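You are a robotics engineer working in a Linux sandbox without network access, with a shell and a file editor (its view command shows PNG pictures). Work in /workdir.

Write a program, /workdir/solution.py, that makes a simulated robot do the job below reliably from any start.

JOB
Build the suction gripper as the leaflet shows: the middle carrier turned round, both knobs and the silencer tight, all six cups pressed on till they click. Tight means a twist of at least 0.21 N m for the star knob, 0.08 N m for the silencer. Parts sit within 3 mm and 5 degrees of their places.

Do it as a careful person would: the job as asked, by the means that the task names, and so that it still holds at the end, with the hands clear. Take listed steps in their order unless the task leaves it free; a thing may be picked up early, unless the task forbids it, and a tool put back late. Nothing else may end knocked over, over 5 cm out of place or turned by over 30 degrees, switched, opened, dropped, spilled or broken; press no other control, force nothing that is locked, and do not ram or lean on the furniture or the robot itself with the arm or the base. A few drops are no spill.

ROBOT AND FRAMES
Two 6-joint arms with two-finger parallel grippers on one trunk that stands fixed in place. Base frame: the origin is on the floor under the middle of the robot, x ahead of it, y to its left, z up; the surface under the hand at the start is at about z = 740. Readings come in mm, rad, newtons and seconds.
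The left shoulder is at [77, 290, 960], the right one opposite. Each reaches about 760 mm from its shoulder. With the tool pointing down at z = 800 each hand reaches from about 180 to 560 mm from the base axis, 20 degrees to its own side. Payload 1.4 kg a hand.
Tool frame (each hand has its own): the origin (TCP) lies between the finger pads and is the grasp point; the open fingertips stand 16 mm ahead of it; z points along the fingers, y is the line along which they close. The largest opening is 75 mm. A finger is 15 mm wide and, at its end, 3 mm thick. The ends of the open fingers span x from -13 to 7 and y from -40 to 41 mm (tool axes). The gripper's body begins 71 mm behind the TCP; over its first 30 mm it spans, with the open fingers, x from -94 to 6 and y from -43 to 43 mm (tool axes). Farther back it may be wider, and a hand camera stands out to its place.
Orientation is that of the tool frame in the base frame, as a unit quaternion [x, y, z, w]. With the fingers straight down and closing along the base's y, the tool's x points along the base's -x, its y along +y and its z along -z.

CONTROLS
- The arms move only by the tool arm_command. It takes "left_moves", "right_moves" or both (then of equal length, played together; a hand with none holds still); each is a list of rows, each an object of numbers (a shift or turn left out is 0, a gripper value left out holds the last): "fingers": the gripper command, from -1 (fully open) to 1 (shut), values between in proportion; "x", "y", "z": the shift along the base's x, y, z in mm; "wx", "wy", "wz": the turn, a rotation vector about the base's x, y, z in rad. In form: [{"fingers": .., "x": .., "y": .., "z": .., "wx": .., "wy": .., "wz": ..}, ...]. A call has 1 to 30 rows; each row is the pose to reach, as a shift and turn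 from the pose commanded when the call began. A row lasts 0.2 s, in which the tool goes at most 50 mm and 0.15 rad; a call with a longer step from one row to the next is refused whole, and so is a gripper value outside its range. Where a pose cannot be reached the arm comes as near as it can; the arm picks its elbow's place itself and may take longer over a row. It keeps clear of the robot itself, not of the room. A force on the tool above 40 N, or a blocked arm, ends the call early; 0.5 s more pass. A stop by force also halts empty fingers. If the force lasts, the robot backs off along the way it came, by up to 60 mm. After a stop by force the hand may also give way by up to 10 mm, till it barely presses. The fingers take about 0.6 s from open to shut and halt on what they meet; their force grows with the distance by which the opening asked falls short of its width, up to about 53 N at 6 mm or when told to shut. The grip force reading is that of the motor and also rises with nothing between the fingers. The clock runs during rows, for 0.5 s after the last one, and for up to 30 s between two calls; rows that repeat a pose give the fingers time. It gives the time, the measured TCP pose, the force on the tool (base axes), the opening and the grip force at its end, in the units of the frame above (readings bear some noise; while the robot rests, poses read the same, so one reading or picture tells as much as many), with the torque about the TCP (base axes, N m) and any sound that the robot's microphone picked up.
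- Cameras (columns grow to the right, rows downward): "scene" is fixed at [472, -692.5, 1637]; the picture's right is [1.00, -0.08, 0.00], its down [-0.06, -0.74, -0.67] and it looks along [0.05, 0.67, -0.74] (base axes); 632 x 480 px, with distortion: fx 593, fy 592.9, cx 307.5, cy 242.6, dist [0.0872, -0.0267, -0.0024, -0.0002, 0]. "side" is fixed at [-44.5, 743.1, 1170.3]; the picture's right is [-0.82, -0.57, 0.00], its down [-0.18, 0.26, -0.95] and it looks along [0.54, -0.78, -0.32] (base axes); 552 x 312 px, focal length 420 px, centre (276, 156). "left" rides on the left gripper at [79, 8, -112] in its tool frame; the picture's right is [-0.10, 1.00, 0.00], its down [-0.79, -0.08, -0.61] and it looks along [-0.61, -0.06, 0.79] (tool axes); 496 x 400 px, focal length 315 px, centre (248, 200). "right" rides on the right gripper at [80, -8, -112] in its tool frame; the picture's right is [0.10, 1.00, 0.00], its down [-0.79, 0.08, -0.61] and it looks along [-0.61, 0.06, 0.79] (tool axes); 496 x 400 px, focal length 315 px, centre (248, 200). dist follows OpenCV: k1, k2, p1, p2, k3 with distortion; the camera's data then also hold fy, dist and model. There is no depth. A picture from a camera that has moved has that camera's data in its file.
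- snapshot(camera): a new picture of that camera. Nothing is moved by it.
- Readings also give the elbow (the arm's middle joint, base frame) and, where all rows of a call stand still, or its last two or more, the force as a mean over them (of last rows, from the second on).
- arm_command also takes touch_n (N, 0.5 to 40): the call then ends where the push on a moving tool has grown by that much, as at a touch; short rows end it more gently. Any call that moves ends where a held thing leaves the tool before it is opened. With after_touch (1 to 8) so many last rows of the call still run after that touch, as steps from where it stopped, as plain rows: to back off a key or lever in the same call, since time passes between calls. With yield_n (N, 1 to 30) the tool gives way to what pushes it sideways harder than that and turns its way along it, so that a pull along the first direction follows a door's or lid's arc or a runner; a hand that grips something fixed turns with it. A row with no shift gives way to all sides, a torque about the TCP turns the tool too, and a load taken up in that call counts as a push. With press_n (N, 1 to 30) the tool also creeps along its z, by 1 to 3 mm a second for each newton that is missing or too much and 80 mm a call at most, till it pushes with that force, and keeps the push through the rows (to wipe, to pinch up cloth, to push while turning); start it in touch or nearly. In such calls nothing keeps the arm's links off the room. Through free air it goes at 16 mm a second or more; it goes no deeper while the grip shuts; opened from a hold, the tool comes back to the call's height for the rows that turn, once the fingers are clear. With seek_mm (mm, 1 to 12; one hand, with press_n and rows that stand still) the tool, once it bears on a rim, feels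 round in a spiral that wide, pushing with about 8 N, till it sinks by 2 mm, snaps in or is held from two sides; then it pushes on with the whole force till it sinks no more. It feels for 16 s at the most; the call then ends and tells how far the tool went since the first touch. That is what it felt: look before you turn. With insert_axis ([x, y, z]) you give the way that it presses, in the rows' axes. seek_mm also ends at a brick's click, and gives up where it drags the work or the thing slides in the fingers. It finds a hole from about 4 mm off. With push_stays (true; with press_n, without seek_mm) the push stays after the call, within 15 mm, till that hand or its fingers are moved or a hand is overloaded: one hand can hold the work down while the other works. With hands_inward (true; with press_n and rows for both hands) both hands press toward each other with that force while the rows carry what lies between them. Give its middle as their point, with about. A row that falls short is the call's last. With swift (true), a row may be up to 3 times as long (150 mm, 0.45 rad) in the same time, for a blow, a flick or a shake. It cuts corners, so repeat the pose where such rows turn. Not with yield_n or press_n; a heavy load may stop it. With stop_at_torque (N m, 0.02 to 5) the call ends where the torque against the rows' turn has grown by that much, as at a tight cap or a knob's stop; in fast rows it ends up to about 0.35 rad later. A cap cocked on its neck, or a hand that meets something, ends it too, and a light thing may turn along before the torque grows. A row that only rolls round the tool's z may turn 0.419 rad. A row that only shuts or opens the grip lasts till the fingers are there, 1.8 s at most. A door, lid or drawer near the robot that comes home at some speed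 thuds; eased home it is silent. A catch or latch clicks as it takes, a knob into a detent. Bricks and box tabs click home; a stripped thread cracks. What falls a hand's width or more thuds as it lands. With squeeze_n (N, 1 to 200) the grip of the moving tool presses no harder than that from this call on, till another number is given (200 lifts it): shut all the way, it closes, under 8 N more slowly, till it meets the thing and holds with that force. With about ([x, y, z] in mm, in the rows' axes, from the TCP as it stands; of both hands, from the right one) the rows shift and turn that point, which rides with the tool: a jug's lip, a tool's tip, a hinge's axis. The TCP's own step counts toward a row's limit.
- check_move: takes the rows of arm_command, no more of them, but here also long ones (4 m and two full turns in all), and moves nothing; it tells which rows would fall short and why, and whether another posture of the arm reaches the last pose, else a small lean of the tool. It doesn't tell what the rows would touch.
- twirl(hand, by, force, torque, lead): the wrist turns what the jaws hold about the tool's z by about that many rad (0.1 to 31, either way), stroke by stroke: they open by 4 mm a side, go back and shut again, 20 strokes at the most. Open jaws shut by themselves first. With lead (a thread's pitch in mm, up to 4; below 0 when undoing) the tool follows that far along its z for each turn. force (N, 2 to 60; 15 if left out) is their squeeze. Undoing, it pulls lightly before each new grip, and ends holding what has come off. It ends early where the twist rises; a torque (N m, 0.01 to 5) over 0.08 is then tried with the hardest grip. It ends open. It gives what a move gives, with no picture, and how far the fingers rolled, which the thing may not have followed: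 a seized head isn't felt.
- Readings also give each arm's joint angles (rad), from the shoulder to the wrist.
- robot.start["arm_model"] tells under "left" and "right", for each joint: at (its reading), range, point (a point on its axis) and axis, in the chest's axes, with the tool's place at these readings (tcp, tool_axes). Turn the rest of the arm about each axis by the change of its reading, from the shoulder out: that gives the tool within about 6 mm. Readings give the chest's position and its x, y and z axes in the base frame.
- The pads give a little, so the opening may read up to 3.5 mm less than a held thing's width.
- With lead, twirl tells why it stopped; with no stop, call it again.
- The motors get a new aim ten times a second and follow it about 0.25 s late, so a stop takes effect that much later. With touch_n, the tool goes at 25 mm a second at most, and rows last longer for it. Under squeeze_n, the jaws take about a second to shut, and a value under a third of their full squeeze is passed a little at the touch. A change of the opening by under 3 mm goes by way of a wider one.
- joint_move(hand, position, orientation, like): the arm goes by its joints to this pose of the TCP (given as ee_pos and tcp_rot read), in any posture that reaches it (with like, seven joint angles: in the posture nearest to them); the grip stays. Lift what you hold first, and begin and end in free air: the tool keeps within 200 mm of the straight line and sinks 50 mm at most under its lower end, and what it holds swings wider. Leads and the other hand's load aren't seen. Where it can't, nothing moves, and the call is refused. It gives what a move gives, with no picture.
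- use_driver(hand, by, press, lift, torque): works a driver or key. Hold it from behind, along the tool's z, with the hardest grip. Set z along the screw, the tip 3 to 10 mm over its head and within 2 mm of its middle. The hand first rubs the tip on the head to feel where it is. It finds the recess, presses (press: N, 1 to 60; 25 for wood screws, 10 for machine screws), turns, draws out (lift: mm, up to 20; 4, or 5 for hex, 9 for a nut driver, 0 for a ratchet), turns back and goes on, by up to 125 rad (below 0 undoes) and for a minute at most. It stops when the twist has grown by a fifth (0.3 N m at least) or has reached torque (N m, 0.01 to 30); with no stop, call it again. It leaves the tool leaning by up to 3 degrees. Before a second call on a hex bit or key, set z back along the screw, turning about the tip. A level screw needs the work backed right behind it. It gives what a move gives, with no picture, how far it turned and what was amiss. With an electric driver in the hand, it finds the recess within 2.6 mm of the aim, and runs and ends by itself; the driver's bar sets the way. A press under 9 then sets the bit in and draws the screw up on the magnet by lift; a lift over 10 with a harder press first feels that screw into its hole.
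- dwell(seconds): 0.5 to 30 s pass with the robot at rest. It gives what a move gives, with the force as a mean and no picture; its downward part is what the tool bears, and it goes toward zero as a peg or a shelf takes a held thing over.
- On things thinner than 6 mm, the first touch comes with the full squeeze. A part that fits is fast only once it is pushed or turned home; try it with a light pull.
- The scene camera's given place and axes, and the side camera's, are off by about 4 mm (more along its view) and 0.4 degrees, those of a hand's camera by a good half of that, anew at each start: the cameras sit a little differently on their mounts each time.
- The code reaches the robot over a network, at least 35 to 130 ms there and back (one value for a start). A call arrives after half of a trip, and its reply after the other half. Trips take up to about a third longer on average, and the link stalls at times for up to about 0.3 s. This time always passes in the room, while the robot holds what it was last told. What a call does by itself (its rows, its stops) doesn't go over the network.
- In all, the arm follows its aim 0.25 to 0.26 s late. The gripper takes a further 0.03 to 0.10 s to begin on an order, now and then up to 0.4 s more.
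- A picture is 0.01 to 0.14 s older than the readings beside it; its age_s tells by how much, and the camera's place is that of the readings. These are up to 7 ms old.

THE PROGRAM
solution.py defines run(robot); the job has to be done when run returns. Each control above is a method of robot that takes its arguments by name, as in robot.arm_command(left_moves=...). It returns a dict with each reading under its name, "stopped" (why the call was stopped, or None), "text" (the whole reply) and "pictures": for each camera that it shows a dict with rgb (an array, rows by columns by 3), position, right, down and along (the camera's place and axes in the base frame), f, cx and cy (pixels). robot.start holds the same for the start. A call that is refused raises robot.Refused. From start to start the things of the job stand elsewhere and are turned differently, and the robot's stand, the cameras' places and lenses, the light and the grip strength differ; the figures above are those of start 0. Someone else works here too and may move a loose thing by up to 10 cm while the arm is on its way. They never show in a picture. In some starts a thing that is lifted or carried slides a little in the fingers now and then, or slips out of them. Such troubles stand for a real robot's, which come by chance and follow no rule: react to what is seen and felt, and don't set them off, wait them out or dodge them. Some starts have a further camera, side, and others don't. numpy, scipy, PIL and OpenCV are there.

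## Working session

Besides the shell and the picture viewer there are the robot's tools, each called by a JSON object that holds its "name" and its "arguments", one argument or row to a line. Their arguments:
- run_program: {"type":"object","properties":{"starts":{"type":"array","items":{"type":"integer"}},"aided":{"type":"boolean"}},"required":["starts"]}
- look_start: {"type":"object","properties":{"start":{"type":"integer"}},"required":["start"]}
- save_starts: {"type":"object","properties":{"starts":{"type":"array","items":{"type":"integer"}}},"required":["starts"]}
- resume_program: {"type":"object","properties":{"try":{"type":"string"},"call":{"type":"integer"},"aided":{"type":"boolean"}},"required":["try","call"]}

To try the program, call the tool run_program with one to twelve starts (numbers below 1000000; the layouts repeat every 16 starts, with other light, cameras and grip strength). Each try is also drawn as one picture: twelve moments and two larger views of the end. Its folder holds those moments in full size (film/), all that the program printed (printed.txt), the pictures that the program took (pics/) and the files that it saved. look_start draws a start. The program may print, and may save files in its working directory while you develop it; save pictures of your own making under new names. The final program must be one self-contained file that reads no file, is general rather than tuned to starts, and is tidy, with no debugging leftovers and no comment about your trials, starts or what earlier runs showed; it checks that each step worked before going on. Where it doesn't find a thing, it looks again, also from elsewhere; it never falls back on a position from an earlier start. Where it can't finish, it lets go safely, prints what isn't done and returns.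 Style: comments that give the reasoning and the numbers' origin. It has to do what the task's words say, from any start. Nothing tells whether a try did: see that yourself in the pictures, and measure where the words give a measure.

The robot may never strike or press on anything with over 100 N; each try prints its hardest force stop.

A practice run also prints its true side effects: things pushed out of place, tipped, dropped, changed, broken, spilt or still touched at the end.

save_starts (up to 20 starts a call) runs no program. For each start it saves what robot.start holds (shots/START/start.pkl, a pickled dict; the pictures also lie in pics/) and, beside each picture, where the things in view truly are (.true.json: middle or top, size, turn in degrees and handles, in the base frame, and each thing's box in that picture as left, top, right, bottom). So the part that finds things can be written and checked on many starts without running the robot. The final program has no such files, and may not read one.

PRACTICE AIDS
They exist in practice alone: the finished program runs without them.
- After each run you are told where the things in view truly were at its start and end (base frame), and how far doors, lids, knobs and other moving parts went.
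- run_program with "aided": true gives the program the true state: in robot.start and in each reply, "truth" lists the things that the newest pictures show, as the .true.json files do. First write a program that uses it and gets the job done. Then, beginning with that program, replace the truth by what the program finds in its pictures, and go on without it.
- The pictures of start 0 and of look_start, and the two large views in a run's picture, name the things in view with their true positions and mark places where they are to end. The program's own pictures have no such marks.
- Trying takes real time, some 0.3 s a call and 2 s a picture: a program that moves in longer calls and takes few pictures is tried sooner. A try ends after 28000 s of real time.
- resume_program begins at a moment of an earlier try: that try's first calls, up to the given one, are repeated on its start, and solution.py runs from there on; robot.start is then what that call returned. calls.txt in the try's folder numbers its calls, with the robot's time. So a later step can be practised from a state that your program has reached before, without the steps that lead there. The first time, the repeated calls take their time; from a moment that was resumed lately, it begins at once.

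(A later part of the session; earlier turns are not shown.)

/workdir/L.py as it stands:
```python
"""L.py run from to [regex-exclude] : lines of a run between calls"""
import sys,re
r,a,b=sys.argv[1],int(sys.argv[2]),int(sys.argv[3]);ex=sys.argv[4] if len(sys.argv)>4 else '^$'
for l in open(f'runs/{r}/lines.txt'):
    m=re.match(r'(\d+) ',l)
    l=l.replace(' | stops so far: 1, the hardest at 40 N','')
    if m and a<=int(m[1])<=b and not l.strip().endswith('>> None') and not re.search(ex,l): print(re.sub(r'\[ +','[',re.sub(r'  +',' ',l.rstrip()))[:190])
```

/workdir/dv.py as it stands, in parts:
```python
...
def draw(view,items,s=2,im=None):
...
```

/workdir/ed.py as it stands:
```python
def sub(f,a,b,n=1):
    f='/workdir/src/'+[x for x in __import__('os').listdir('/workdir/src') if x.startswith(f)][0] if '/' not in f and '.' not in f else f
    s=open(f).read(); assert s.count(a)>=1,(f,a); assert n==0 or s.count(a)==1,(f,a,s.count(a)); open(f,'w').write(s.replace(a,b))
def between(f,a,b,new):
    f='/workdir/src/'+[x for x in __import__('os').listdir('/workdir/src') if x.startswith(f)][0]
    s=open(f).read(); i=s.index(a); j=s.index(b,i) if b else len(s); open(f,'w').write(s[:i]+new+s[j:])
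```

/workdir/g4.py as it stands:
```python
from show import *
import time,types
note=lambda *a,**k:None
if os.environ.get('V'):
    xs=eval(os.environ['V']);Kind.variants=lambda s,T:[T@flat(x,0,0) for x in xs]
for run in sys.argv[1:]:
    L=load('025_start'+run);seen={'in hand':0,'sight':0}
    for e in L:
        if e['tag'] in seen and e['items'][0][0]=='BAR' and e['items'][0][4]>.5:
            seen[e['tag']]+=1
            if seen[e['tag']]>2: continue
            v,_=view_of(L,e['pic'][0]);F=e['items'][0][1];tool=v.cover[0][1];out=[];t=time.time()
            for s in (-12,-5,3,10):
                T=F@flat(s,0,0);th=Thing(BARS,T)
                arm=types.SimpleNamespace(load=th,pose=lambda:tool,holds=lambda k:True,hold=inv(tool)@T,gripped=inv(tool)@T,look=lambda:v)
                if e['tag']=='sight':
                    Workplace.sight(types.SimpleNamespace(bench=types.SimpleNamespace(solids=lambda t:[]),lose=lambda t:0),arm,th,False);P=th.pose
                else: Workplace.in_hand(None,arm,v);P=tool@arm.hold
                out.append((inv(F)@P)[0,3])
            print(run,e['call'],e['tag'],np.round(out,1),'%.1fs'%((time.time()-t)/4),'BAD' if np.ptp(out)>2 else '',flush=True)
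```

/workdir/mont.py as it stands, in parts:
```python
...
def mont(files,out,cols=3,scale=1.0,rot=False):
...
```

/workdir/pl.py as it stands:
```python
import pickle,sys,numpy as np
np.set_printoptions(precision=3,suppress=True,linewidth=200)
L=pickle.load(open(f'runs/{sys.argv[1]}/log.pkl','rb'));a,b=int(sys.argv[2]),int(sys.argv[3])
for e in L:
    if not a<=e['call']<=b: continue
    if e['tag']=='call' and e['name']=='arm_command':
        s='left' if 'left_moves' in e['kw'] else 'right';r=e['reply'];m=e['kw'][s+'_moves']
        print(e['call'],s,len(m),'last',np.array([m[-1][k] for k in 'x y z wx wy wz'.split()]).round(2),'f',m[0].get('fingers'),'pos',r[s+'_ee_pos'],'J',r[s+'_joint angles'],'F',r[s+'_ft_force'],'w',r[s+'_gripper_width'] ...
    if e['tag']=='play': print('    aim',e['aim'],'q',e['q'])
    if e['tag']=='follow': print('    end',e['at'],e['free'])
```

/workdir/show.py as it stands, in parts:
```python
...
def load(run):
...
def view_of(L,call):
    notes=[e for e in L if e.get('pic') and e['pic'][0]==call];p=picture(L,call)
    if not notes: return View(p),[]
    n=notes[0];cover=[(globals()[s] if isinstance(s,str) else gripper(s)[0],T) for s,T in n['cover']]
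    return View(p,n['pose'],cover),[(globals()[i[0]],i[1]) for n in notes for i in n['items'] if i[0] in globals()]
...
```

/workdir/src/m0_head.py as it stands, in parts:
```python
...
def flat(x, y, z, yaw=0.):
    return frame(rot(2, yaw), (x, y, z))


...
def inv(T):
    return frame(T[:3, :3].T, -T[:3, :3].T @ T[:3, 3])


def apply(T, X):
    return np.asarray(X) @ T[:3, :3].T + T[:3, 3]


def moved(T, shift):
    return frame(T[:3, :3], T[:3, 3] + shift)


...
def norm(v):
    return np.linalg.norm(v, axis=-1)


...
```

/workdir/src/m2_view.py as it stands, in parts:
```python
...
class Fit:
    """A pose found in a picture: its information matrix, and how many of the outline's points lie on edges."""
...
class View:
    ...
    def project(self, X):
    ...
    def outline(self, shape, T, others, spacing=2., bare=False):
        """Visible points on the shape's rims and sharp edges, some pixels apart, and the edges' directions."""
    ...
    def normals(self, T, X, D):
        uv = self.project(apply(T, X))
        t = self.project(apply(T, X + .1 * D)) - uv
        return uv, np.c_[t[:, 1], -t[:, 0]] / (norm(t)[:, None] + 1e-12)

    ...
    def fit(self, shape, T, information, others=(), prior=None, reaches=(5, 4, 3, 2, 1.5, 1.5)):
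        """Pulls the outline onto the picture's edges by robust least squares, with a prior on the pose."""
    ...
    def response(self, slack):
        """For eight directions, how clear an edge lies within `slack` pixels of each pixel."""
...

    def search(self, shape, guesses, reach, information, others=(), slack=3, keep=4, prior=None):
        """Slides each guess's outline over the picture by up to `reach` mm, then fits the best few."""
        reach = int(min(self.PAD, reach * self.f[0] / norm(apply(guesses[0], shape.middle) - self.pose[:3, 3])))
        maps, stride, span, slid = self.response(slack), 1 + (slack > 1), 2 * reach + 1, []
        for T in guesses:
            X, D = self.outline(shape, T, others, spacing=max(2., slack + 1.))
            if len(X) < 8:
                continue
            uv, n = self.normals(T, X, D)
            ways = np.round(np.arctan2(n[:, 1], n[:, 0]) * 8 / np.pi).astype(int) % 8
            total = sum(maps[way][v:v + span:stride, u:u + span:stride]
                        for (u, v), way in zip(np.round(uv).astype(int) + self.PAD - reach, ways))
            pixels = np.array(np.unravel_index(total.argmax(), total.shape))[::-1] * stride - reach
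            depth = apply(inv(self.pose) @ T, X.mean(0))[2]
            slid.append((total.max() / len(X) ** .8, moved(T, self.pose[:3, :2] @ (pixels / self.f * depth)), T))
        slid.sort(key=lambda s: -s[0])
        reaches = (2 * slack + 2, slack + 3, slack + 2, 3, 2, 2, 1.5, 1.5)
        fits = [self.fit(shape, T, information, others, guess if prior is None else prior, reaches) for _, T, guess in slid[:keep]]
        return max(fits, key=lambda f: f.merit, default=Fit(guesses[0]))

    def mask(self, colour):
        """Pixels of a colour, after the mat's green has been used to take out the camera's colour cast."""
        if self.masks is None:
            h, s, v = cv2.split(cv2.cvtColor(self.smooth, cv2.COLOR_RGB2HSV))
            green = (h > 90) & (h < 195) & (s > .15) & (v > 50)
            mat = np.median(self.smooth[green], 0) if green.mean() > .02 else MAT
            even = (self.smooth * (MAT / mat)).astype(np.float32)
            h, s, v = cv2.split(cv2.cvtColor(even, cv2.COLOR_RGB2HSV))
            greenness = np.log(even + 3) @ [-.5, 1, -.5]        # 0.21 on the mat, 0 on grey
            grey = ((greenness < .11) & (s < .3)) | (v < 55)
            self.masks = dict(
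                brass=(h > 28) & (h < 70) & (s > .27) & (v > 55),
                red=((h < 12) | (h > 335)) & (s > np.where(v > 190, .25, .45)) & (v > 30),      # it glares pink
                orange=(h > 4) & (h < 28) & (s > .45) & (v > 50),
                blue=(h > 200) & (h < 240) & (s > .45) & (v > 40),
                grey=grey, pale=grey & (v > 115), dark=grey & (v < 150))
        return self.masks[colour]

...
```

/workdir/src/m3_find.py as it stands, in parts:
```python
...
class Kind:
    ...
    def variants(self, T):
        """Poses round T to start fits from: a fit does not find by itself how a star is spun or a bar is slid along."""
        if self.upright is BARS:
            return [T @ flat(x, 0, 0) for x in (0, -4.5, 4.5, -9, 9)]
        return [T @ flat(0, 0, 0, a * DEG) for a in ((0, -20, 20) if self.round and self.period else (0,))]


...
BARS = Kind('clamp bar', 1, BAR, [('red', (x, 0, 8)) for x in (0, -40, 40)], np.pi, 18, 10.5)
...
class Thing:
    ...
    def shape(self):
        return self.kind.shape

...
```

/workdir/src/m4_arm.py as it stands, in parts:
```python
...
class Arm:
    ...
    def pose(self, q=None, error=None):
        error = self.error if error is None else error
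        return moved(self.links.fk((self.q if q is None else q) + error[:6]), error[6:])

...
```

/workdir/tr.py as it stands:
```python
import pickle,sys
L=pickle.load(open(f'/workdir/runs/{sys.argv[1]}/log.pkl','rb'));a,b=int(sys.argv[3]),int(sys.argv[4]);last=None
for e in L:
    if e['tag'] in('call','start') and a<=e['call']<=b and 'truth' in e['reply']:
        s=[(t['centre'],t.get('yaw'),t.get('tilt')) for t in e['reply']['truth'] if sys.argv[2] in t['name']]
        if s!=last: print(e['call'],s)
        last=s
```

```bash
cd /workdir && sed -i 's/^note=lambda.*/import dv;dv.note=lambda *a,**k:None/' g4.py; export OMP_NUM_THREADS=1; export V="(0,-4.5,4.5,-9,9,-13.5,13.5,-18,18)"; (timeout 550 python3 g4.py 216 201 207 208 209 212 > /tmp/o1 2>&1 & timeout 550 python3 g4.py 213 214 215 217 218 219 > /tmp/o2 2>&1; wait); cat /tmp/o1 /tmp/o2
```

```text
216 136 sight [-0. -0. -0.  0.] 0.7s 
216 138 sight [-11.4 -11.4 -11.4 -11.4] 0.8s 
216 144 in hand [-8.5 -8.2 -8.2  9.7] 1.3s BAD
216 146 in hand [-8.5 -8.4 -8.4 -8.4] 1.3s 
201 124 sight [0.3 0.8 1.2 1.1] 0.7s 
201 126 sight [-8.6  8.1  8.   2.2] 0.8s BAD
201 132 in hand [-0.4 -0.3 -0.3 -0.2] 1.2s 
201 134 in hand [-0.2 -0.1 -0.1 -0. ] 1.3s 
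207 159 sight [-0.1 -0.1 -0.1 -0. ] 0.7s 
207 161 sight [-0. -0.  0.  0.] 0.7s 
207 165 in hand [-0.1 -0.1 -2.1  0.1] 1.4s BAD
207 168 in hand [-0.1 -0.   0.   0.1] 1.1s 
208 131 sight [-0.1 -1.7 -1.7 -1.7] 0.7s 
208 133 sight [-0.  -0.   0.1 -0. ] 0.9s 
208 137 in hand [-14.4  -0.1  -0.    0. ] 1.5s BAD
208 140 in hand [-11.2  -0.   -0.6   0.8] 1.3s BAD
209 120 sight [1.4 1.4 2.1 1.8] 0.7s 
209 135 sight [-0. -0. -0. -0.] 0.7s 
209 141 in hand [-2.8 -2.7 -2.7 -2.6] 1.3s 
209 143 in hand [-2.5 -2.5 -2.4 -2.3] 1.3s 
212 123 sight [-4.   0.7  0.9  1.2] 0.7s BAD
212 125 sight [-6.4 -6.4 -6.4 10.2] 0.8s BAD
212 129 in hand [-17.8  -0.    0.1   9.5] 1.4s BAD
212 131 in hand [-18.   -0.1   0.4   9. ] 1.3s BAD
213 117 sight [-0. -0.  0.  0.] 0.8s 
213 127 sight [0.7 0.7 0.7 0.7] 0.7s 
213 135 in hand [-0. -0.  0.  0.] 1.2s 
213 137 in hand [-0.1 -0.   0.   0.1] 1.3s 
214 130 sight [0.  0.  0.  0.1] 0.6s 
214 132 sight [-2.1 -2.1 -2.1  0. ] 0.8s BAD
214 138 in hand [-0.1 -0.1 -0.   0.1] 1.2s 
214 140 in hand [-0.2 -0.1  0.   0.1] 1.2s 
215 133 sight [0.1 0.1 1.8 0.1] 0.8s 
215 135 sight [-0.  -2.2  0.   0. ] 0.7s BAD
215 140 in hand [-2.3 -2.2 -2.1 -2.2] 1.3s 
215 142 in hand [-0.1 -0.1  0.  -0. ] 1.3s 
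217 140 sight [-0.  -0.   1.6  1.9] 0.7s 
217 142 sight [-7.4 -7.4 -7.4 18.6] 0.8s BAD
217 146 in hand [-6.8 -6.7 -6.9 -6.6] 1.2s 
217 148 in hand [-0.3 -0.2 -0.2 -0.1] 1.1s 
218 137 sight [0.3 0.2 0.2 0.3] 0.5s 
218 139 sight [ 0. -0.  0. -0.] 0.7s 
218 145 in hand [-0.1 -0.   0.   0.1] 1.1s 
218 147 in hand [-0.2 -0.1 -0.   0.1] 1.3s 
219 124 sight [0. 0. 0. 0.] 0.6s 
219 126 sight [ 9.4  1.9  8.5 21. ] 0.9s BAD
219 140 in hand [-0.1 -0.   0.   0.1] 1.4s 
219 142 in hand [-0.1 -0.   6.   7.1] 1.3s BAD
```

```bash
cd /workdir && cat > /tmp/e.py <<'E'
from ed import *
sub('m3_find','''        """Poses round T to start fits from: a fit does not find by itself how a star is spun or a bar is slid along."""
        if self.upright is BARS:
            return [T @ flat(x, 0, 0) for x in (0, -4.5, 4.5, -9, 9)]
''','''        """Poses round T to start fits from: a fit does not find by itself how a star is spun."""
''')
between('m2_view','    def search(self, shape','    def mask(self','''    def lookups(self, T, X, D, slack):
        """For each point of an outline: the map of the edges that run its way, and its column and row there."""
        maps, (uv, n) = self.response(slack), self.normals(T, X, D)
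        ways = np.round(np.arctan2(n[:, 1], n[:, 0]) * 8 / np.pi).astype(int) % 8
        return [(maps[way], u, v) for (u, v), way in zip(np.round(uv).astype(int) + self.PAD, ways)]

    def lengthwise(self, shape, T, others):
        """Shifts a bar along itself till its holes and ends lie on edges, since its long edges fit anywhere."""
        def worth(T):
            X, D = self.outline(shape, T, others)
            across = abs(D[:, 0]) < .999
            return sum(edges[v, u] - .2 for edges, u, v in self.lookups(T, X[across], D[across], 1))    # grain stays under 0.2

        return max((T @ flat(x, 0, 0) for x in sorted(range(-27, 28), key=abs)), key=worth)

    def search(self, shape, guesses, reach, information, others=(), slack=3, keep=4, prior=None):
        """Slides each guess's outline over the picture by up to `reach` mm, then fits the best few."""
        reach = int(min(self.PAD, reach * self.f[0] / norm(apply(guesses[0], shape.middle) - self.pose[:3, 3])))
        stride, slid = 1 + (slack > 1), []
        for T in guesses:
            X, D = self.outline(shape, T, others, spacing=max(2., slack + 1.))
            if len(X) < 8:
                continue
            total = sum(edges[v - reach:v + reach + 1:stride, u - reach:u + reach + 1:stride]
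                        for edges, u, v in self.lookups(T, X, D, slack))
            pixels = np.array(np.unravel_index(total.argmax(), total.shape))[::-1] * stride - reach
            depth = apply(inv(self.pose) @ T, X.mean(0))[2]
            slid.append((total.max() / len(X) ** .8, moved(T, self.pose[:3, :2] @ (pixels / self.f * depth)), T))
        slid.sort(key=lambda s: -s[0])
        reaches = (2 * slack + 2, slack + 3, slack + 2, 3, 2, 2, 1.5, 1.5)
        fits = [self.fit(shape, T, information, others, guess if prior is None else prior, reaches) for _, T, guess in slid[:keep]]
        best = max(fits, key=lambda f: f.merit, default=Fit(guesses[0]))
        if best.hits and shape.half[0] > 8 * shape.half[1]:
            best = self.fit(shape, self.lengthwise(shape, best.pose, others), information, others, prior)
        return best

''')
E
PYTHONPATH=. python3 /tmp/e.py; export OMP_NUM_THREADS=1; unset V; (timeout 550 python3 g4.py 216 201 207 208 209 212 > /tmp/o1 2>&1 & timeout 550 python3 g4.py 213 214 215 217 218 219 > /tmp/o2 2>&1; wait); cat /tmp/o1 /tmp/o2; sed -n 44,60p src/m2_view.py
```

```text
216 136 sight [0.1 0.1 0.2 0.1] 0.9s 
216 138 sight [-11.4 -11.4 -11.4 -11.4] 0.9s 
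216 144 in hand [-8.2 -8.2 -8.3 -8.7] 1.5s 
216 146 in hand [-8.5 -8.4 -8.4 -8.4] 1.6s 
201 124 sight [-0.   0.1  0.3  0.5] 0.8s 
201 126 sight [-8.5 -8.7 -9.  -8.5] 1.0s 
201 132 in hand [-0.4 -0.3 -0.3 -0.2] 1.3s 
201 134 in hand [-0.2 -0.1 -0.1 -0. ] 1.7s 
207 159 sight [-1.7 -1.6 -1.7 -1.7] 0.8s 
207 161 sight [ 0.   0.1  0.1 -0.1] 0.9s 
207 165 in hand [-0.  -0.   0.   0.1] 1.5s 
207 168 in hand [ 0.3 -0.   0.   0.1] 1.4s 
208 131 sight [-1.6 -1.5 -1.6 -1.6] 0.9s 
208 133 sight [ 0.1  0.1  0.1 -0.2] 0.8s 
208 137 in hand [ 0.2 -0.1 -0.   0. ] 1.6s 
208 140 in hand [0.7 0.7 0.  0.4] 1.8s 
209 120 sight [0.4 0.6 0.7 0.9] 0.8s 
209 135 sight [0.4 0.1 0.1 0.1] 0.8s 
209 141 in hand [-2.8 -2.7 -2.7 -2.6] 1.4s 
209 143 in hand [-2.5 -2.5 -2.4 -2.3] 1.5s 
212 123 sight [-3.6 -2.  -2.2 -2.2] 0.8s 
212 125 sight [-6.3 -6.3 -6.4 -6.3] 0.8s 
212 129 in hand [-17.8 -17.3 -17.4 -17.4] 1.4s 
212 131 in hand [-18.  -17.9 -18.  -18. ] 1.3s 
213 117 sight [0. 0. 0. 0.] 0.9s 
213 127 sight [0.9 0.9 0.9 0.6] 0.7s 
213 135 in hand [-0.  -0.3  0.   0.1] 1.4s 
213 137 in hand [-0.1 -0.   0.   0.1] 1.4s 
214 130 sight [0.1 0.1 0.1 0.1] 0.7s 
214 132 sight [-1.9 -2.  -2.7 -2.7] 0.9s 
214 138 in hand [-0.1 -0.1 -0.   0.1] 1.4s 
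214 140 in hand [-0.2 -0.1  0.   0.1] 1.4s 
215 133 sight [0.3 0.3 0.3 0.3] 0.8s 
215 135 sight [-2.1 -2.1 -2.1 -2.2] 0.8s 
215 140 in hand [-2.3 -2.2 -2.1 -2.4] 1.6s 
215 142 in hand [-0.1 -0.1  0.   0.1] 1.4s 
217 140 sight [-3.4 -2.8 -2.9 -3.6] 0.8s 
217 142 sight [-7.2 -7.2 -7.2 -7.1] 1.0s 
217 146 in hand [-7.  -6.7 -6.7 -6.8] 1.4s 
217 148 in hand [-0.3 -0.2 -0.2 -0.1] 1.3s 
218 137 sight [0.9 0.5 0.4 0.5] 0.8s 
218 139 sight [ 0.1  0.   0.  -0.1] 0.9s 
218 145 in hand [-0.1 -0.   0.1  0.1] 1.4s 
218 147 in hand [-0.2 -0.1 -0.   0.1] 1.2s 
219 124 sight [ 1.4 -0.  -0.   0. ] 0.9s 
219 126 sight [10.5 10.5  9.4  8.8] 1.0s 
219 140 in hand [-0.1 -0.   0.  -0.2] 1.4s 
219 142 in hand [-0.1 -0.   0.1  6. ] 1.4s BAD
        ray = self.pose[:3, :3] @ np.r_[cv2.undistortPoints(np.array([[pixel]], float), K, self.dist).ravel(), 1]
        return self.pose[:3, 3] + ray * (z - self.pose[2, 3]) / min(ray[2], -.01)

    def visible(self, shape, T, X, others, bare=False):
        """Which of the shape's points X show; `bare` asks as if the picture had no rim and nothing in front."""
        W, eye = apply(T, X), self.pose[:3, 3]
        uv = self.project(W)
        ok = (((uv > 3) & (uv < self.size - 4)).all(1) & (apply(inv(self.pose), W)[:, 2] > 20)) | bare
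        blockers = [] if bare else [(s, U, 1.) for s, U in self.cover] + [(s, U, .3) for s, U in others]
        for blocker, U, margin in [(shape, T, -.08)] + blockers:
            ok[ok] = ~blocker.hides(apply(inv(U), eye), apply(inv(U), W[ok]), margin)
        return ok

    def outline(self, shape, T, others, spacing=2., bare=False):
        """Visible points on the shape's rims and sharp edges, some pixels apart, and the edges' directions."""
        planes, eye = shape.planes.reshape(-1, 4), apply(inv(T), self.pose[:3, 3])
        front = np.r_[planes[:, :3] @ eye > planes[:, 3], True]
```

```bash
cd /workdir && python3 L.py 025_start209 305 345 "base \(" ; python3 pl.py 025_start209 324 328 | cut -c1-330; python3 tr.py 025_start209 knob 305 340
```

```text
305 twist t=673.30 p=[494. -58.9 851.6] head=65.08 lag=[-0.5 -15.4 6.1 -5.7 -12. -15.8] F=[4.9 3.4 0.8] M=[-0.03, -0.05, 0.07] w=28.70 true=[500.0, -60.0, 840.0] yaw -145 tilt 0
306 twist t=674.50 p=[493.3 -57.7 851.8] head=59.52 lag=[1.9 -14.1 4.6 -3.5 -8.9 -10. ] F=[4.6 1.4 -0.1] M=[0.18, -0.1, 0.04] w=28.70 true=[500.0, -60.0, 840.0] yaw -151 tilt 0
307 twist t=675.50 p=[493.2 -58. 851.8] head=54.24 lag=[2.3 -16.1 8.5 -7.6 -8.2 -12.4] F=[1.7 -0.6 -0.1] M=[0.09, -0.08, 0.1] w=28.70 true=[500.0, -60.0, 840.0] yaw -156 tilt 0
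308 twist t=676.60 p=[493.2 -57.6 852. ] head=48.71 lag=[1.9 -20.3 16.9 -14.8 -7. -9.7] F=[4.6 2.3 0.7] M=[0.08, -0.03, 0.08] w=28.70 true=[500.0, -60.0, 840.0] yaw -161 tilt 0
311 gauge (0.72 174 0.51) gap=[-0.2 0. -0.4 0.2 -0.2 0.2] height=0.35
314 == fit the left knob (820 s, clock 685)
314 plan direct=inf take=[inf 17.5] final=0.00
314 plan side=right at=[575.6 -52.1] lean=-30.00 tilt=20.00 along=0 spot=[330. -120.]
317 sight (0.79 117 0.51) gap=[1. 2.4 -4.8 -0. -0. -1.2]
319 sight (0.84 153 0.56) gap=[-0.5 3.4 1.5 0. 0.1 0.9]
322 taking miss=[2.9 -0.9 4.2 0.9 -0.2 -0.3]
323 grip width=35.40 force=57.40
325 in hand (0.57 105 0.28) (0.48 88 0.23) slid=True gap=[0.9 -1.5 -1.4 -17.5 3.4 31.7]
327 >> stopped in row 8 (right hand): the force on the tool passed its limit at 40 N (the readings are from after the stop); the commanded pose is now the measured one | stopped in row 8 (ri
327 SETBACK why=the right arm was stopped: stopped in row 8 (right hand): the force on the tool passed its limit at 40 N (the readings are from after the stop); the commanded pose is now the
330 in hand (0.51 93 0.27) (0.51 96 0.31) slid=False gap=[0.8 -0.5 0.7 -1. -0.8 5.1]
331 down miss=[-4.1 -1.2 -0.6 0.5 1.2 0.2]
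336 survey large suction cup (0.00 0 0.45)
336 survey small suction cup (0.00 0 0.42)
336 survey star knob (0.00 0 0.58)
336 survey silencer (0.00 0 0.43)
336 plan direct=3.28 take=[1. 0.] final=0.00
336 plan side=left at=[322. -244.4] lean=35.00 tilt=0.00 along=0 spot=False
339 sight (0.83 152 0.66) gap=[-1.5 -2.1 7.6 -0.4 -0.3 2.2]
341 sight (0.79 177 0.56) gap=[-0. -1.1 0.4 -0.4 0.1 -0.6]
343 taking miss=[1.2 -0.4 -1.4 -0.3 -0.3 0.3]
344 grip width=28.60 force=57.70
324 right 7 last [ 7.18  1.17 49.94  0.01 -0.03 -0.  ] f None pos [572.4, -51.2, 773.4] J [0.232, 1.264, 0.0, 0.866, 0.731, 1.016, 1.353] F [-2.6, -1.4, -2.2] w 35.4
    aim [ 0.23   1.224  0.599 -2.153  0.573 -1.36 ] q [ 0.232  1.263  0.626 -2.172  0.555 -1.352]
    end [ 0.227  1.242  0.61  -2.164  0.581 -1.358] True
326 right 30 last [-215.44  -29.21   13.75   -0.51   -0.04    1.65] f None pos [386.6, -81.7, 827.0] J [0.599, 1.044, 0.0, 0.946, 1.41, 1.611, 0.072] F [1.0, -4.7, 7.6] w 35.4
    aim [ 0.623  1.063  0.79  -1.53   0.004 -0.047] q [ 0.598  1.041  0.71  -1.495 -0.041 -0.073]
327 right 12 last [-33.91 -29.41 -23.26  -0.19   0.28   0.86] f None pos [357.2, -93.6, 809.9] J [0.737, 1.089, 0.0, 1.033, 1.447, 1.782, -0.278] F [-1.9, 1.6, -1.3] w 35.4
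    aim [ 0.736  1.087  0.796 -1.457 -0.211  0.277] q [ 0.736  1.087  0.796 -1.457 -0.211  0.277]
328 right 8 last [ 1.84  1.67 38.94  0.01 -0.01  0.  ] f None pos [362.3, -89.3, 837.2] J [0.735, 1.038, 0.0, 0.997, 1.496, 1.78, -0.279] F [-3.9, -4.2, -2.0] w 35.4
    aim [ 0.736  1.024  0.747 -1.364 -0.211  0.277] q [ 0.735  1.038  0.759 -1.408 -0.211  0.279]
    end [ 0.736  1.042  0.758 -1.375 -0.211  0.277] True
305 [([581.0, -54.0, 751.0], -127.0, 0), ([500.0, -60.0, 840.0], -145.0, 0)]
306 [([581.0, -54.0, 751.0], -127.0, 0), ([500.0, -60.0, 840.0], -151.0, 0)]
307 [([581.0, -54.0, 751.0], -127.0, 0), ([500.0, -60.0, 840.0], -156.0, 0)]
308 [([581.0, -54.0, 751.0], -127.0, 0), ([500.0, -60.0, 840.0], -161.0, 0)]
323 [([581.0, -53.0, 751.0], -126.0, 1), ([500.0, -60.0, 840.0], -161.0, 0)]
324 [([574.0, -54.0, 755.0], -126.0, 4), ([500.0, -60.0, 840.0], -161.0, 0)]
326 [([389.0, -99.0, 813.0], -32.0, 29), ([500.0, -60.0, 840.0], -161.0, 0)]
327 [([359.0, -111.0, 797.0], 3.0, 26), ([500.0, -60.0, 840.0], -170.0, 0)]
328 [([365.0, -106.0, 823.0], 2.0, 26), ([500.0, -60.0, 840.0], -170.0, 0)]
329 [([333.0, -247.0, 781.0], -89.0, 16), ([500.0, -60.0, 840.0], -170.0, 0)]
331 [([332.0, -244.0, 753.0], -94.0, 16), ([500.0, -60.0, 840.0], -170.0, 0)]
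332 [([332.0, -245.0, 753.0], -94.0, 16), ([500.0, -60.0, 840.0], -170.0, 0)]
333 [([327.0, -247.0, 751.0], -95.0, 0), ([500.0, -60.0, 840.0], -170.0, 0)]
```

```bash
cd /workdir && python3 L.py 025_start217 335 385 "base \(|survey" ; python3 tr.py 025_start217 knob 335 380; echo; python3 L.py 025_start213 903 950 "base \(|survey" ; python3 tr.py 025_start213 small 903 945 | cut -c1-150
```

```text
335 grip width=28.60 force=51.10
337 in hand (0.93 141 0.56) (0.97 147 0.65) slid=False gap=[3.5 -1.4 3.8 -1.3 1.3 4.6]
340 in hand (0.80 123 0.49) (0.83 127 0.46) slid=False gap=[-0. 0. -0. -0.5 -0.1 -60.3]
343 down miss=[3.8 2.9 0.6 0.7 0.1 -0.2]
346 plan direct=0.00 take=[0. 0.] final=0.00
346 plan side=left at=[373.8 -77.1] lean=20.00 tilt=0.00 along=0 spot=False
349 sight (0.84 141 0.61) gap=[3.5 1.9 4.9 -0.1 -0.1 -4.4]
351 sight (0.75 148 0.56) gap=[-0.1 0.5 1.2 0.2 0. 2.9]
352 taking miss=[-0.4 0.5 0.3 0.3 -0.1 0.2]
353 grip width=28.60 force=50.70
355 in hand (0.40 74 0.20) (0.25 42 0.03) slid=True gap=[-2.7 -1.1 -10.7 -3.9 3.3 -9.6]
355 SETBACK why=the star knob is not made out in the fingers
358 in hand (0.30 50 0.03) (0.39 55 0.03) slid=False gap=[1.7 -0.2 1.3 -1.4 0.4 -12.1]
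359 down miss=[-2.3 1.9 21.8 0.1 0.3 -0.2]
370 inspect (0.76 114 0.49) at=[359.1 -79.3 755. ] all=up:0.13 F3:0.41 F4:0.20 F5:0.15
370 inspect (0.60 116 0.35) at=[360.8 -82. 756.6] all=up:0.13 F3:0.41 F4:0.20 F5:0.15
370 inspect (0.78 122 0.39) at=[360.1 -79. 757.3] all=up:0.13 F3:0.41 F4:0.20 F5:0.15
370 plan direct=0.33 take=[0. 0.] final=0.33
370 plan side=right at=[357.3 -78. ] lean=20.00 tilt=0.00 along=0 spot=False
372 sight (0.76 111 0.46) (0.74 109 0.43) gap=[2.4 -1.1 1.3 0.5 -0.4 0.8]
374 sight (0.65 119 0.40) (0.64 116 0.37) gap=[-0.5 0.4 -0.1 0.5 0.5 -1. ]
375 taking miss=[-1.6 -1.2 -1.3 -0.3 0.2 0.2]
376 grip width=32.70 force=50.90
378 in hand (0.66 122 0.32) (0.70 131 0.31) slid=False gap=[0.3 -0.3 0.9 -0.1 0.1 0. ]
381 in hand (0.63 115 0.36) (0.66 121 0.38) slid=False gap=[-0. -0. -0.3 -0.2 0.4 -0. ]
382 down miss=[1. -0.8 3.5 -1.1 -0.4 -0.3]
335 [([586.0, -88.0, 755.0], -93.0, 8), ([500.0, -60.0, 840.0], -173.0, 0)]
336 [([585.0, -89.0, 774.0], -93.0, 8), ([500.0, -60.0, 840.0], -173.0, 0)]
338 [([369.0, -78.0, 829.0], -53.0, 2), ([500.0, -60.0, 840.0], -173.0, 0)]
339 [([370.0, -78.0, 776.0], -53.0, 2), ([500.0, -60.0, 840.0], -173.0, 0)]
340 [([370.0, -78.0, 775.0], -53.0, 2), ([500.0, -60.0, 840.0], -173.0, 0)]
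341 [([371.0, -74.0, 767.0], -33.0, 1), ([500.0, -60.0, 840.0], -173.0, 0)]
342 [([372.0, -73.0, 755.0], -6.0, 1), ([500.0, -60.0, 840.0], -173.0, 0)]
343 [([375.0, -72.0, 751.0], 7.0, 1), ([500.0, -60.0, 840.0], -173.0, 0)]
344 [([376.0, -71.0, 753.0], 7.0, 1), ([500.0, -60.0, 840.0], -173.0, 0)]
345 [([376.0, -71.0, 751.0], 7.0, 0), ([500.0, -60.0, 840.0], -173.0, 0)]
353 [([376.0, -71.0, 751.0], 8.0, 1), ([500.0, -60.0, 840.0], -173.0, 0)]
354 [([380.0, -69.0, 757.0], 1.0, 37), ([500.0, -60.0, 840.0], -173.0, 0)]
356 [([381.0, -70.0, 787.0], 1.0, 37), ([500.0, -60.0, 840.0], -173.0, 0)]
357 [([370.0, -76.0, 756.0], -92.0, 36), ([500.0, -60.0, 840.0], -173.0, 0)]
359 [([370.0, -76.0, 754.0], -92.0, 36), ([500.0, -60.0, 840.0], -173.0, 0)]
361 [([362.0, -76.0, 754.0], -106.0, 55), ([500.0, -60.0, 840.0], -173.0, 0)]
376 [([362.0, -78.0, 754.0], -104.0, 53), ([500.0, -60.0, 840.0], -173.0, 0)]
377 [([363.0, -77.0, 779.0], -104.0, 53), ([500.0, -60.0, 840.0], -173.0, 0)]
379 [([355.0, -89.0, 847.0], 34.0, 20), ([500.0, -60.0, 840.0], -173.0, 0)]
380 [([364.0, -69.0, 772.0], 64.0, 3), ([500.0, -60.0, 840.0], -173.0, 0)]

903 sight (0.94 61 0.76) gap=[-2.6 0.5 0.6 -0. -0.1 -1.5]
905 sight (0.86 66 0.57) gap=[0.2 1.9 -0. 0.1 0. -1.4]
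906 taking miss=[2.2 -0.4 -0.7 -0.1 -0.2 -0.3]
907 grip width=17.70 force=51.10
909 in hand (0.85 50 0.47) (0.87 52 0.47) slid=False gap=[-0.7 -0.5 0.4 -0. 0.4 -0. ]
910 == above right small cup (2112 s, clock 1887)
911 in hand (0.59 35 0.42) (0.42 27 0.31) slid=True gap=[8.6 4.5 -4. 3.2 -5.6 -0. ]
911 off off=[7.8 3.6 23.5 3.2 -5.4 0. ] height=24.43
913 in hand (0.53 31 0.42) (0.46 28 0.31) slid=True gap=[2. 0.8 -0.6 1.3 -2.6 -0. ]
913 off off=[3.7 1. 12.2 1.6 -3.5 0. ] height=12.74
922 dipped miss=[-2.9 -0.9 -6.9 0.5 -1. -0. ]
923 lowered miss=[-14.8 -9.5 -20.8 -2.2 3.8 -0.1]
925 in hand (0.29 18 0.07) (0.27 16 0.06) slid=False gap=[2.2 0.1 -0.2 0.1 0.1 -0.1]
925 SETBACK why=the small suction cup is not made out in the fingers
928 in hand (0.49 29 0.37) (0.53 31 0.39) slid=False gap=[0.1 -0.2 0.1 -0.1 -0.2 0. ]
929 down miss=[-2.1 -1.2 -4. -0.4 0.4 0.3]
934 plan direct=0.56 take=[0. 0.] final=0.25
934 plan side=left at=[407.9 -41.2] lean=35.00 tilt=0.00 along=0 spot=False
937 sight (0.87 58 0.87) gap=[-3.9 -7. 4.6 -0. -0. -5.4]
939 sight (0.91 73 0.82) gap=[-0.7 -0.4 0.8 0. -0. 2.8]
941 taking miss=[0.5 1.1 -1.4 0.1 0.1 0.1]
942 grip width=17.70 force=50.70
944 in hand (0.90 55 0.71) (0.89 54 0.70) slid=False gap=[-0.6 -0.5 1.2 -0.1 -0.2 -0. ]
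945 == above right small cup (2171 s, clock 1953)
946 in hand (0.87 54 0.57) (0.89 54 0.58) slid=False gap=[0.3 -0.2 -0.2 0.2 -0.2 -0. ]
946 off off=[-0.1 -1.3 31.2 -0.4 -0.8 0. ] height=31.30
948 in hand (0.90 54 0.59) (0.92 54 0.60) slid=False gap=[-0.3 0.3 0.1 -0.1 -0. -0. ]
948 off off=[0.6 0.2 12.1 -0.3 -0.2 0. ] height=12.19
903 [([474.0, -93.0, 759.0], -112.0, 0), ([539.0, 80.0, 853.0], -126.0, 0), ([461.0, 30.0, 854.0], -85.0, 0)]
907 [([476.0, -94.0, 760.0], -113.0, 4), ([539.0, 80.0, 853.0], -126.0, 0), ([461.0, 30.0, 854.0], -85.0, 0)]
908 [([475.0, -94.0, 785.0], -113.0, 4), ([539.0, 80.0, 853.0], -126.0, 0), ([461.0, 30.0, 854.0], -85.0, 0)]
910 [([540.0, -23.0, 880.0], -162.0, 10), ([539.0, 80.0, 853.0], -126.0, 0), ([461.0, 30.0, 854.0], -85.0, 0)]
912 [([535.0, -26.0, 870.0], -162.0, 12), ([539.0, 80.0, 853.0], -126.0, 0), ([461.0, 30.0, 854.0], -85.0, 0)]
914 [([534.0, -25.0, 869.0], -162.0, 12), ([539.0, 80.0, 853.0], -126.0, 0), ([461.0, 30.0, 854.0], -85.0, 0)]
916 [([532.0, -26.0, 868.0], -162.0, 12), ([539.0, 80.0, 853.0], -126.0, 0), ([461.0, 30.0, 854.0], -85.0, 0)]
918 [([530.0, -26.0, 867.0], -162.0, 13), ([539.0, 80.0, 853.0], -126.0, 0), ([461.0, 30.0, 854.0], -85.0, 0)]
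919 [([530.0, -26.0, 867.0], -162.0, 12), ([539.0, 80.0, 853.0], -126.0, 0), ([461.0, 30.0, 854.0], -85.0, 0)]
920 [([532.0, -25.0, 868.0], -162.0, 12), ([539.0, 80.0, 853.0], -126.0, 0), ([461.0, 30.0, 854.0], -85.0, 0)]
921 [([531.0, -26.0, 868.0], -162.0, 12), ([539.0, 80.0, 853.0], -126.0, 0), ([461.0, 30.0, 854.0], -85.0, 0)]
922 [([529.0, -27.0, 858.0], -162.0, 13), ([539.0, 80.0, 853.0], -126.0, 0), ([461.0, 30.0, 854.0], -85.0, 0)]
923 [([518.0, -34.0, 838.0], -162.0, 17), ([539.0, 80.0, 853.0], -126.0, 0), ([461.0, 30.0, 854.0], -85.0, 0)]
926 [([518.0, -33.0, 867.0], -162.0, 17), ([539.0, 80.0, 853.0], -126.0, 0), ([461.0, 30.0, 854.0], -85.0, 0)]
927 [([389.0, -48.0, 778.0], -155.0, 14), ([539.0, 80.0, 853.0], -126.0, 0), ([461.0, 30.0, 854.0], -85.0, 0)]
929 [([390.0, -48.0, 751.0], -155.0, 14), ([539.0, 80.0, 853.0], -126.0, 0), ([461.0, 30.0, 854.0], -85.0, 0)]
930 [([390.0, -48.0, 751.0], -154.0, 14), ([539.0, 80.0, 853.0], -126.0, 0), ([461.0, 30.0, 854.0], -85.0, 0)]
931 [([390.0, -50.0, 749.0], -154.0, 0), ([539.0, 80.0, 853.0], -126.0, 0), ([461.0, 30.0, 854.0], -85.0, 0)]
942 [([389.0, -50.0, 750.0], -153.0, 0), ([539.0, 80.0, 853.0], -126.0, 0), ([461.0, 30.0, 854.0], -85.0, 0)]
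943 [([391.0, -52.0, 777.0], -153.0, 0), ([539.0, 80.0, 853.0], -126.0, 0), ([461.0, 30.0, 854.0], -85.0, 0)]
945 [([538.0, -22.0, 886.0], 135.0, 0), ([539.0, 80.0, 853.0], -126.0, 0), ([461.0, 30.0, 854.0], -85.0, 0)]
```

```bash
cd /workdir && cat > g5.py <<'E'
"""zoomed overlays of both in-hand fits: run:call ..."""
from show import *
ims=[];Ls={}
for x in sys.argv[1:]:
    run,c=x.split(':');run=run[:3]+'_start'+run[4:];c=int(c)
    if run not in Ls: Ls[run]=load(run)
    L=Ls[run];v,items=view_of(L,c);n=[n for n in L if n.get('pic') and n['pic'][0]==c][0]
    sh=globals()[n['items'][0][0]];u=v.project(apply(n['items'][0][1],sh.middle)).astype(int)
    for it in [None]+list(n['items'])[:2]:
        im=draw(v,[] if it is None else [(sh,it[1],[])],4)
        im=im[max(0,(u[1]-50)*4):(u[1]+50)*4,max(0,(u[0]-50)*4):(u[0]+50)*4].copy();im=cv2.resize(im,(310,310))
        cv2.putText(im,x,(3,16),0,.6,(0,255,255),2);ims.append(im)
mont(ims,'v/a.png',6)
E
python3 g5.py 025.213:909 025.213:911 025.213:913 025.213:928 025.217:905 025.217:907 025.217:945 025.217:967; sed -n 60,150p src/m7_work.py
```

```text
                self.bench.base = flat(*fit.pose[:2, 3], PLATE, yaw_of(fit.pose))
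                break
        else:
            raise Setback('the base was not found')
        view = view if z_error < 1 else self.scene()
        guesses = [flat(730, y, TABLE, yaw * DEG) for y in (-20, 140) for yaw in range(-24, 25, 3)]
        fit = view.search(LEAFLET, guesses, 130., trust((80, 80, .01), (.01, 2, 10)))
        note('leaflet', view, [(LEAFLET, fit)], at=fit.pose[:3, 3], yaw=yaw_of(fit.pose) / DEG)  #dev
        self.bench.leaflet = fit.pose if fit.share > .5 else None
        self.survey(view, .01)

    def calibrate(self, arm):
        """Looks at the base from several postures, the first from high up, as the readings may be 30 mm off."""
        arm.find_mount()
        middle = self.bench.base[:3, 3]
        for k, (back, lean, roll, distance) in enumerate([(30, 25, 0, 140), (0, 30, 70, 110), (0, 30, -70, 110),
                                                          (0, 45, 0, 110), (70, 12, 0, 110)]):
            heading = arm.outward(middle)
            T = backed(frame(hand(heading, lean * DEG) @ rot(2, roll * DEG), middle - back * rot(2, heading)[:, 0]), distance)
            if arm.strain(T) == np.inf:
                note('calibrate skipped', k=k)  #dev
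                continue
            self.travel(arm, T)
            view, first = arm.look(), not arm.sightings
            guesses = [nudge(self.bench.base, np.r_[0, 0, dz, 0, 0, a * DEG])
                       for dz in ((-20, 0, 20) if first else (0,)) for a in ((-4, 0, 4) if k < 3 else (0,))]
            fit = view.search(BASE, guesses, 70. if first else 25., trust(20, 4), slack=5 if first else 3, prior=self.bench.base)
            note('calibrate', view, [(BASE, fit)], gap=gap(fit.pose, self.bench.base))  #dev
            if fit.share > .5:
                arm.learn(fit, self.bench.base)
        if len(arm.sightings) < 3:
            raise Setback('the %s camera does not make out the base' % arm.side)

    def survey(self, view, z_error):
        """Notes where the picture shows loose parts. A part in a new place stands in for one that it does not show."""
        bench = self.bench
        for kind in KINDS:
            unseen, strangers = bench.loose(kind), []
            if not unseen and not bench.lacks(kind):
                continue
            found = detect(view, [kind], bench.solids(states=('mounted',)), z_error)
            note('survey ' + kind.name, view, [(t.shape, as_fit(t)) for t in found])  #dev
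            for seen in found:
                same = next((t for t in unseen if not t.apart(seen)), None)
                if not same:
                    strangers.append(seen)
                    continue
                unseen.remove(same)
                if same.kind is kind and bench.level(same.middle()) == kind.level:     # not so for a cup that is left on the mat
                    same.pose = seen.pose
            for seen in strangers:
                if unseen and not bench.lacks(kind):
                    stale = min(unseen, key=lambda t: norm(t.middle() - seen.middle()))
                    unseen.remove(stale)
                    bench.things.remove(stale)
                if bench.lacks(kind):
                    seen.doubtful = kind in bench.upset
                    bench.things.append(seen)
                    if kind in CUPS and not seen.doubtful:
                        bench.pegs.append(seen.pose[:2, 3])

    def patrol(self, kind):
        """Hand camera pictures of the mat on both sides of the base, first on the side where such parts are laid out."""
        arms = self.arms if kind in (BARS, CARRIERS) else self.arms[::-1]
        for arm, (x, y) in itertools.product(arms, [(440, 190), (540, 190), (440, 330), (330, 170), (370, 20)]):
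            at = np.array([x, y if arm.side == 'left' else -y, TABLE])
            T = backed(frame(hand(arm.outward(at), 15 * DEG), at), 190)
            if self.bench.lacks(kind) and arm.strain(T) < np.inf:
                self.travel(arm, T, 75)
                yield arm.look(), 1.5

    def hunt(self, kind):
        """Looks with the hand cameras for the parts of a kind that the scene camera has not shown."""
        for view, z_error in self.patrol(kind):
            self.survey(view, z_error)

    def recover(self, kind):
        """Looks for the lost parts of a kind, however they lie. What only faintly looks like one gets a close look too."""
        bench, phantoms = self.bench, []
        for view, z_error in itertools.chain([(self.scene(), .01)], self.patrol(kind)):
            found = detect(view, kind.ways, bench.solids(), z_error, least=.27)
            note('search ' + kind.name, view, [(t.shape, as_fit(t)) for t in found], ways=' '.join(way_name(t.kind) for t in found))  #dev
            for thing in [t for t in found if all(t.apart(other) for other in bench.loose() + phantoms)][:2]:
                if bench.lacks(kind):
                    (bench.things if self.inspect(thing) else phantoms).append(thing)

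    def visit(self, thing):
        """Takes a hand to where its camera has a good view of a thing: from another side than before."""
        at, points, offers = thing.middle(), self.bench.points(), []
        for arm, turn, lean, distance in itertools.product(self.arms, (0, -35, 35, -70, 70), (30, 10, 45), (80, 130, 180)):
            T = backed(frame(hand(arm.outward(at) + turn * DEG, lean * DEG), at), distance)
```

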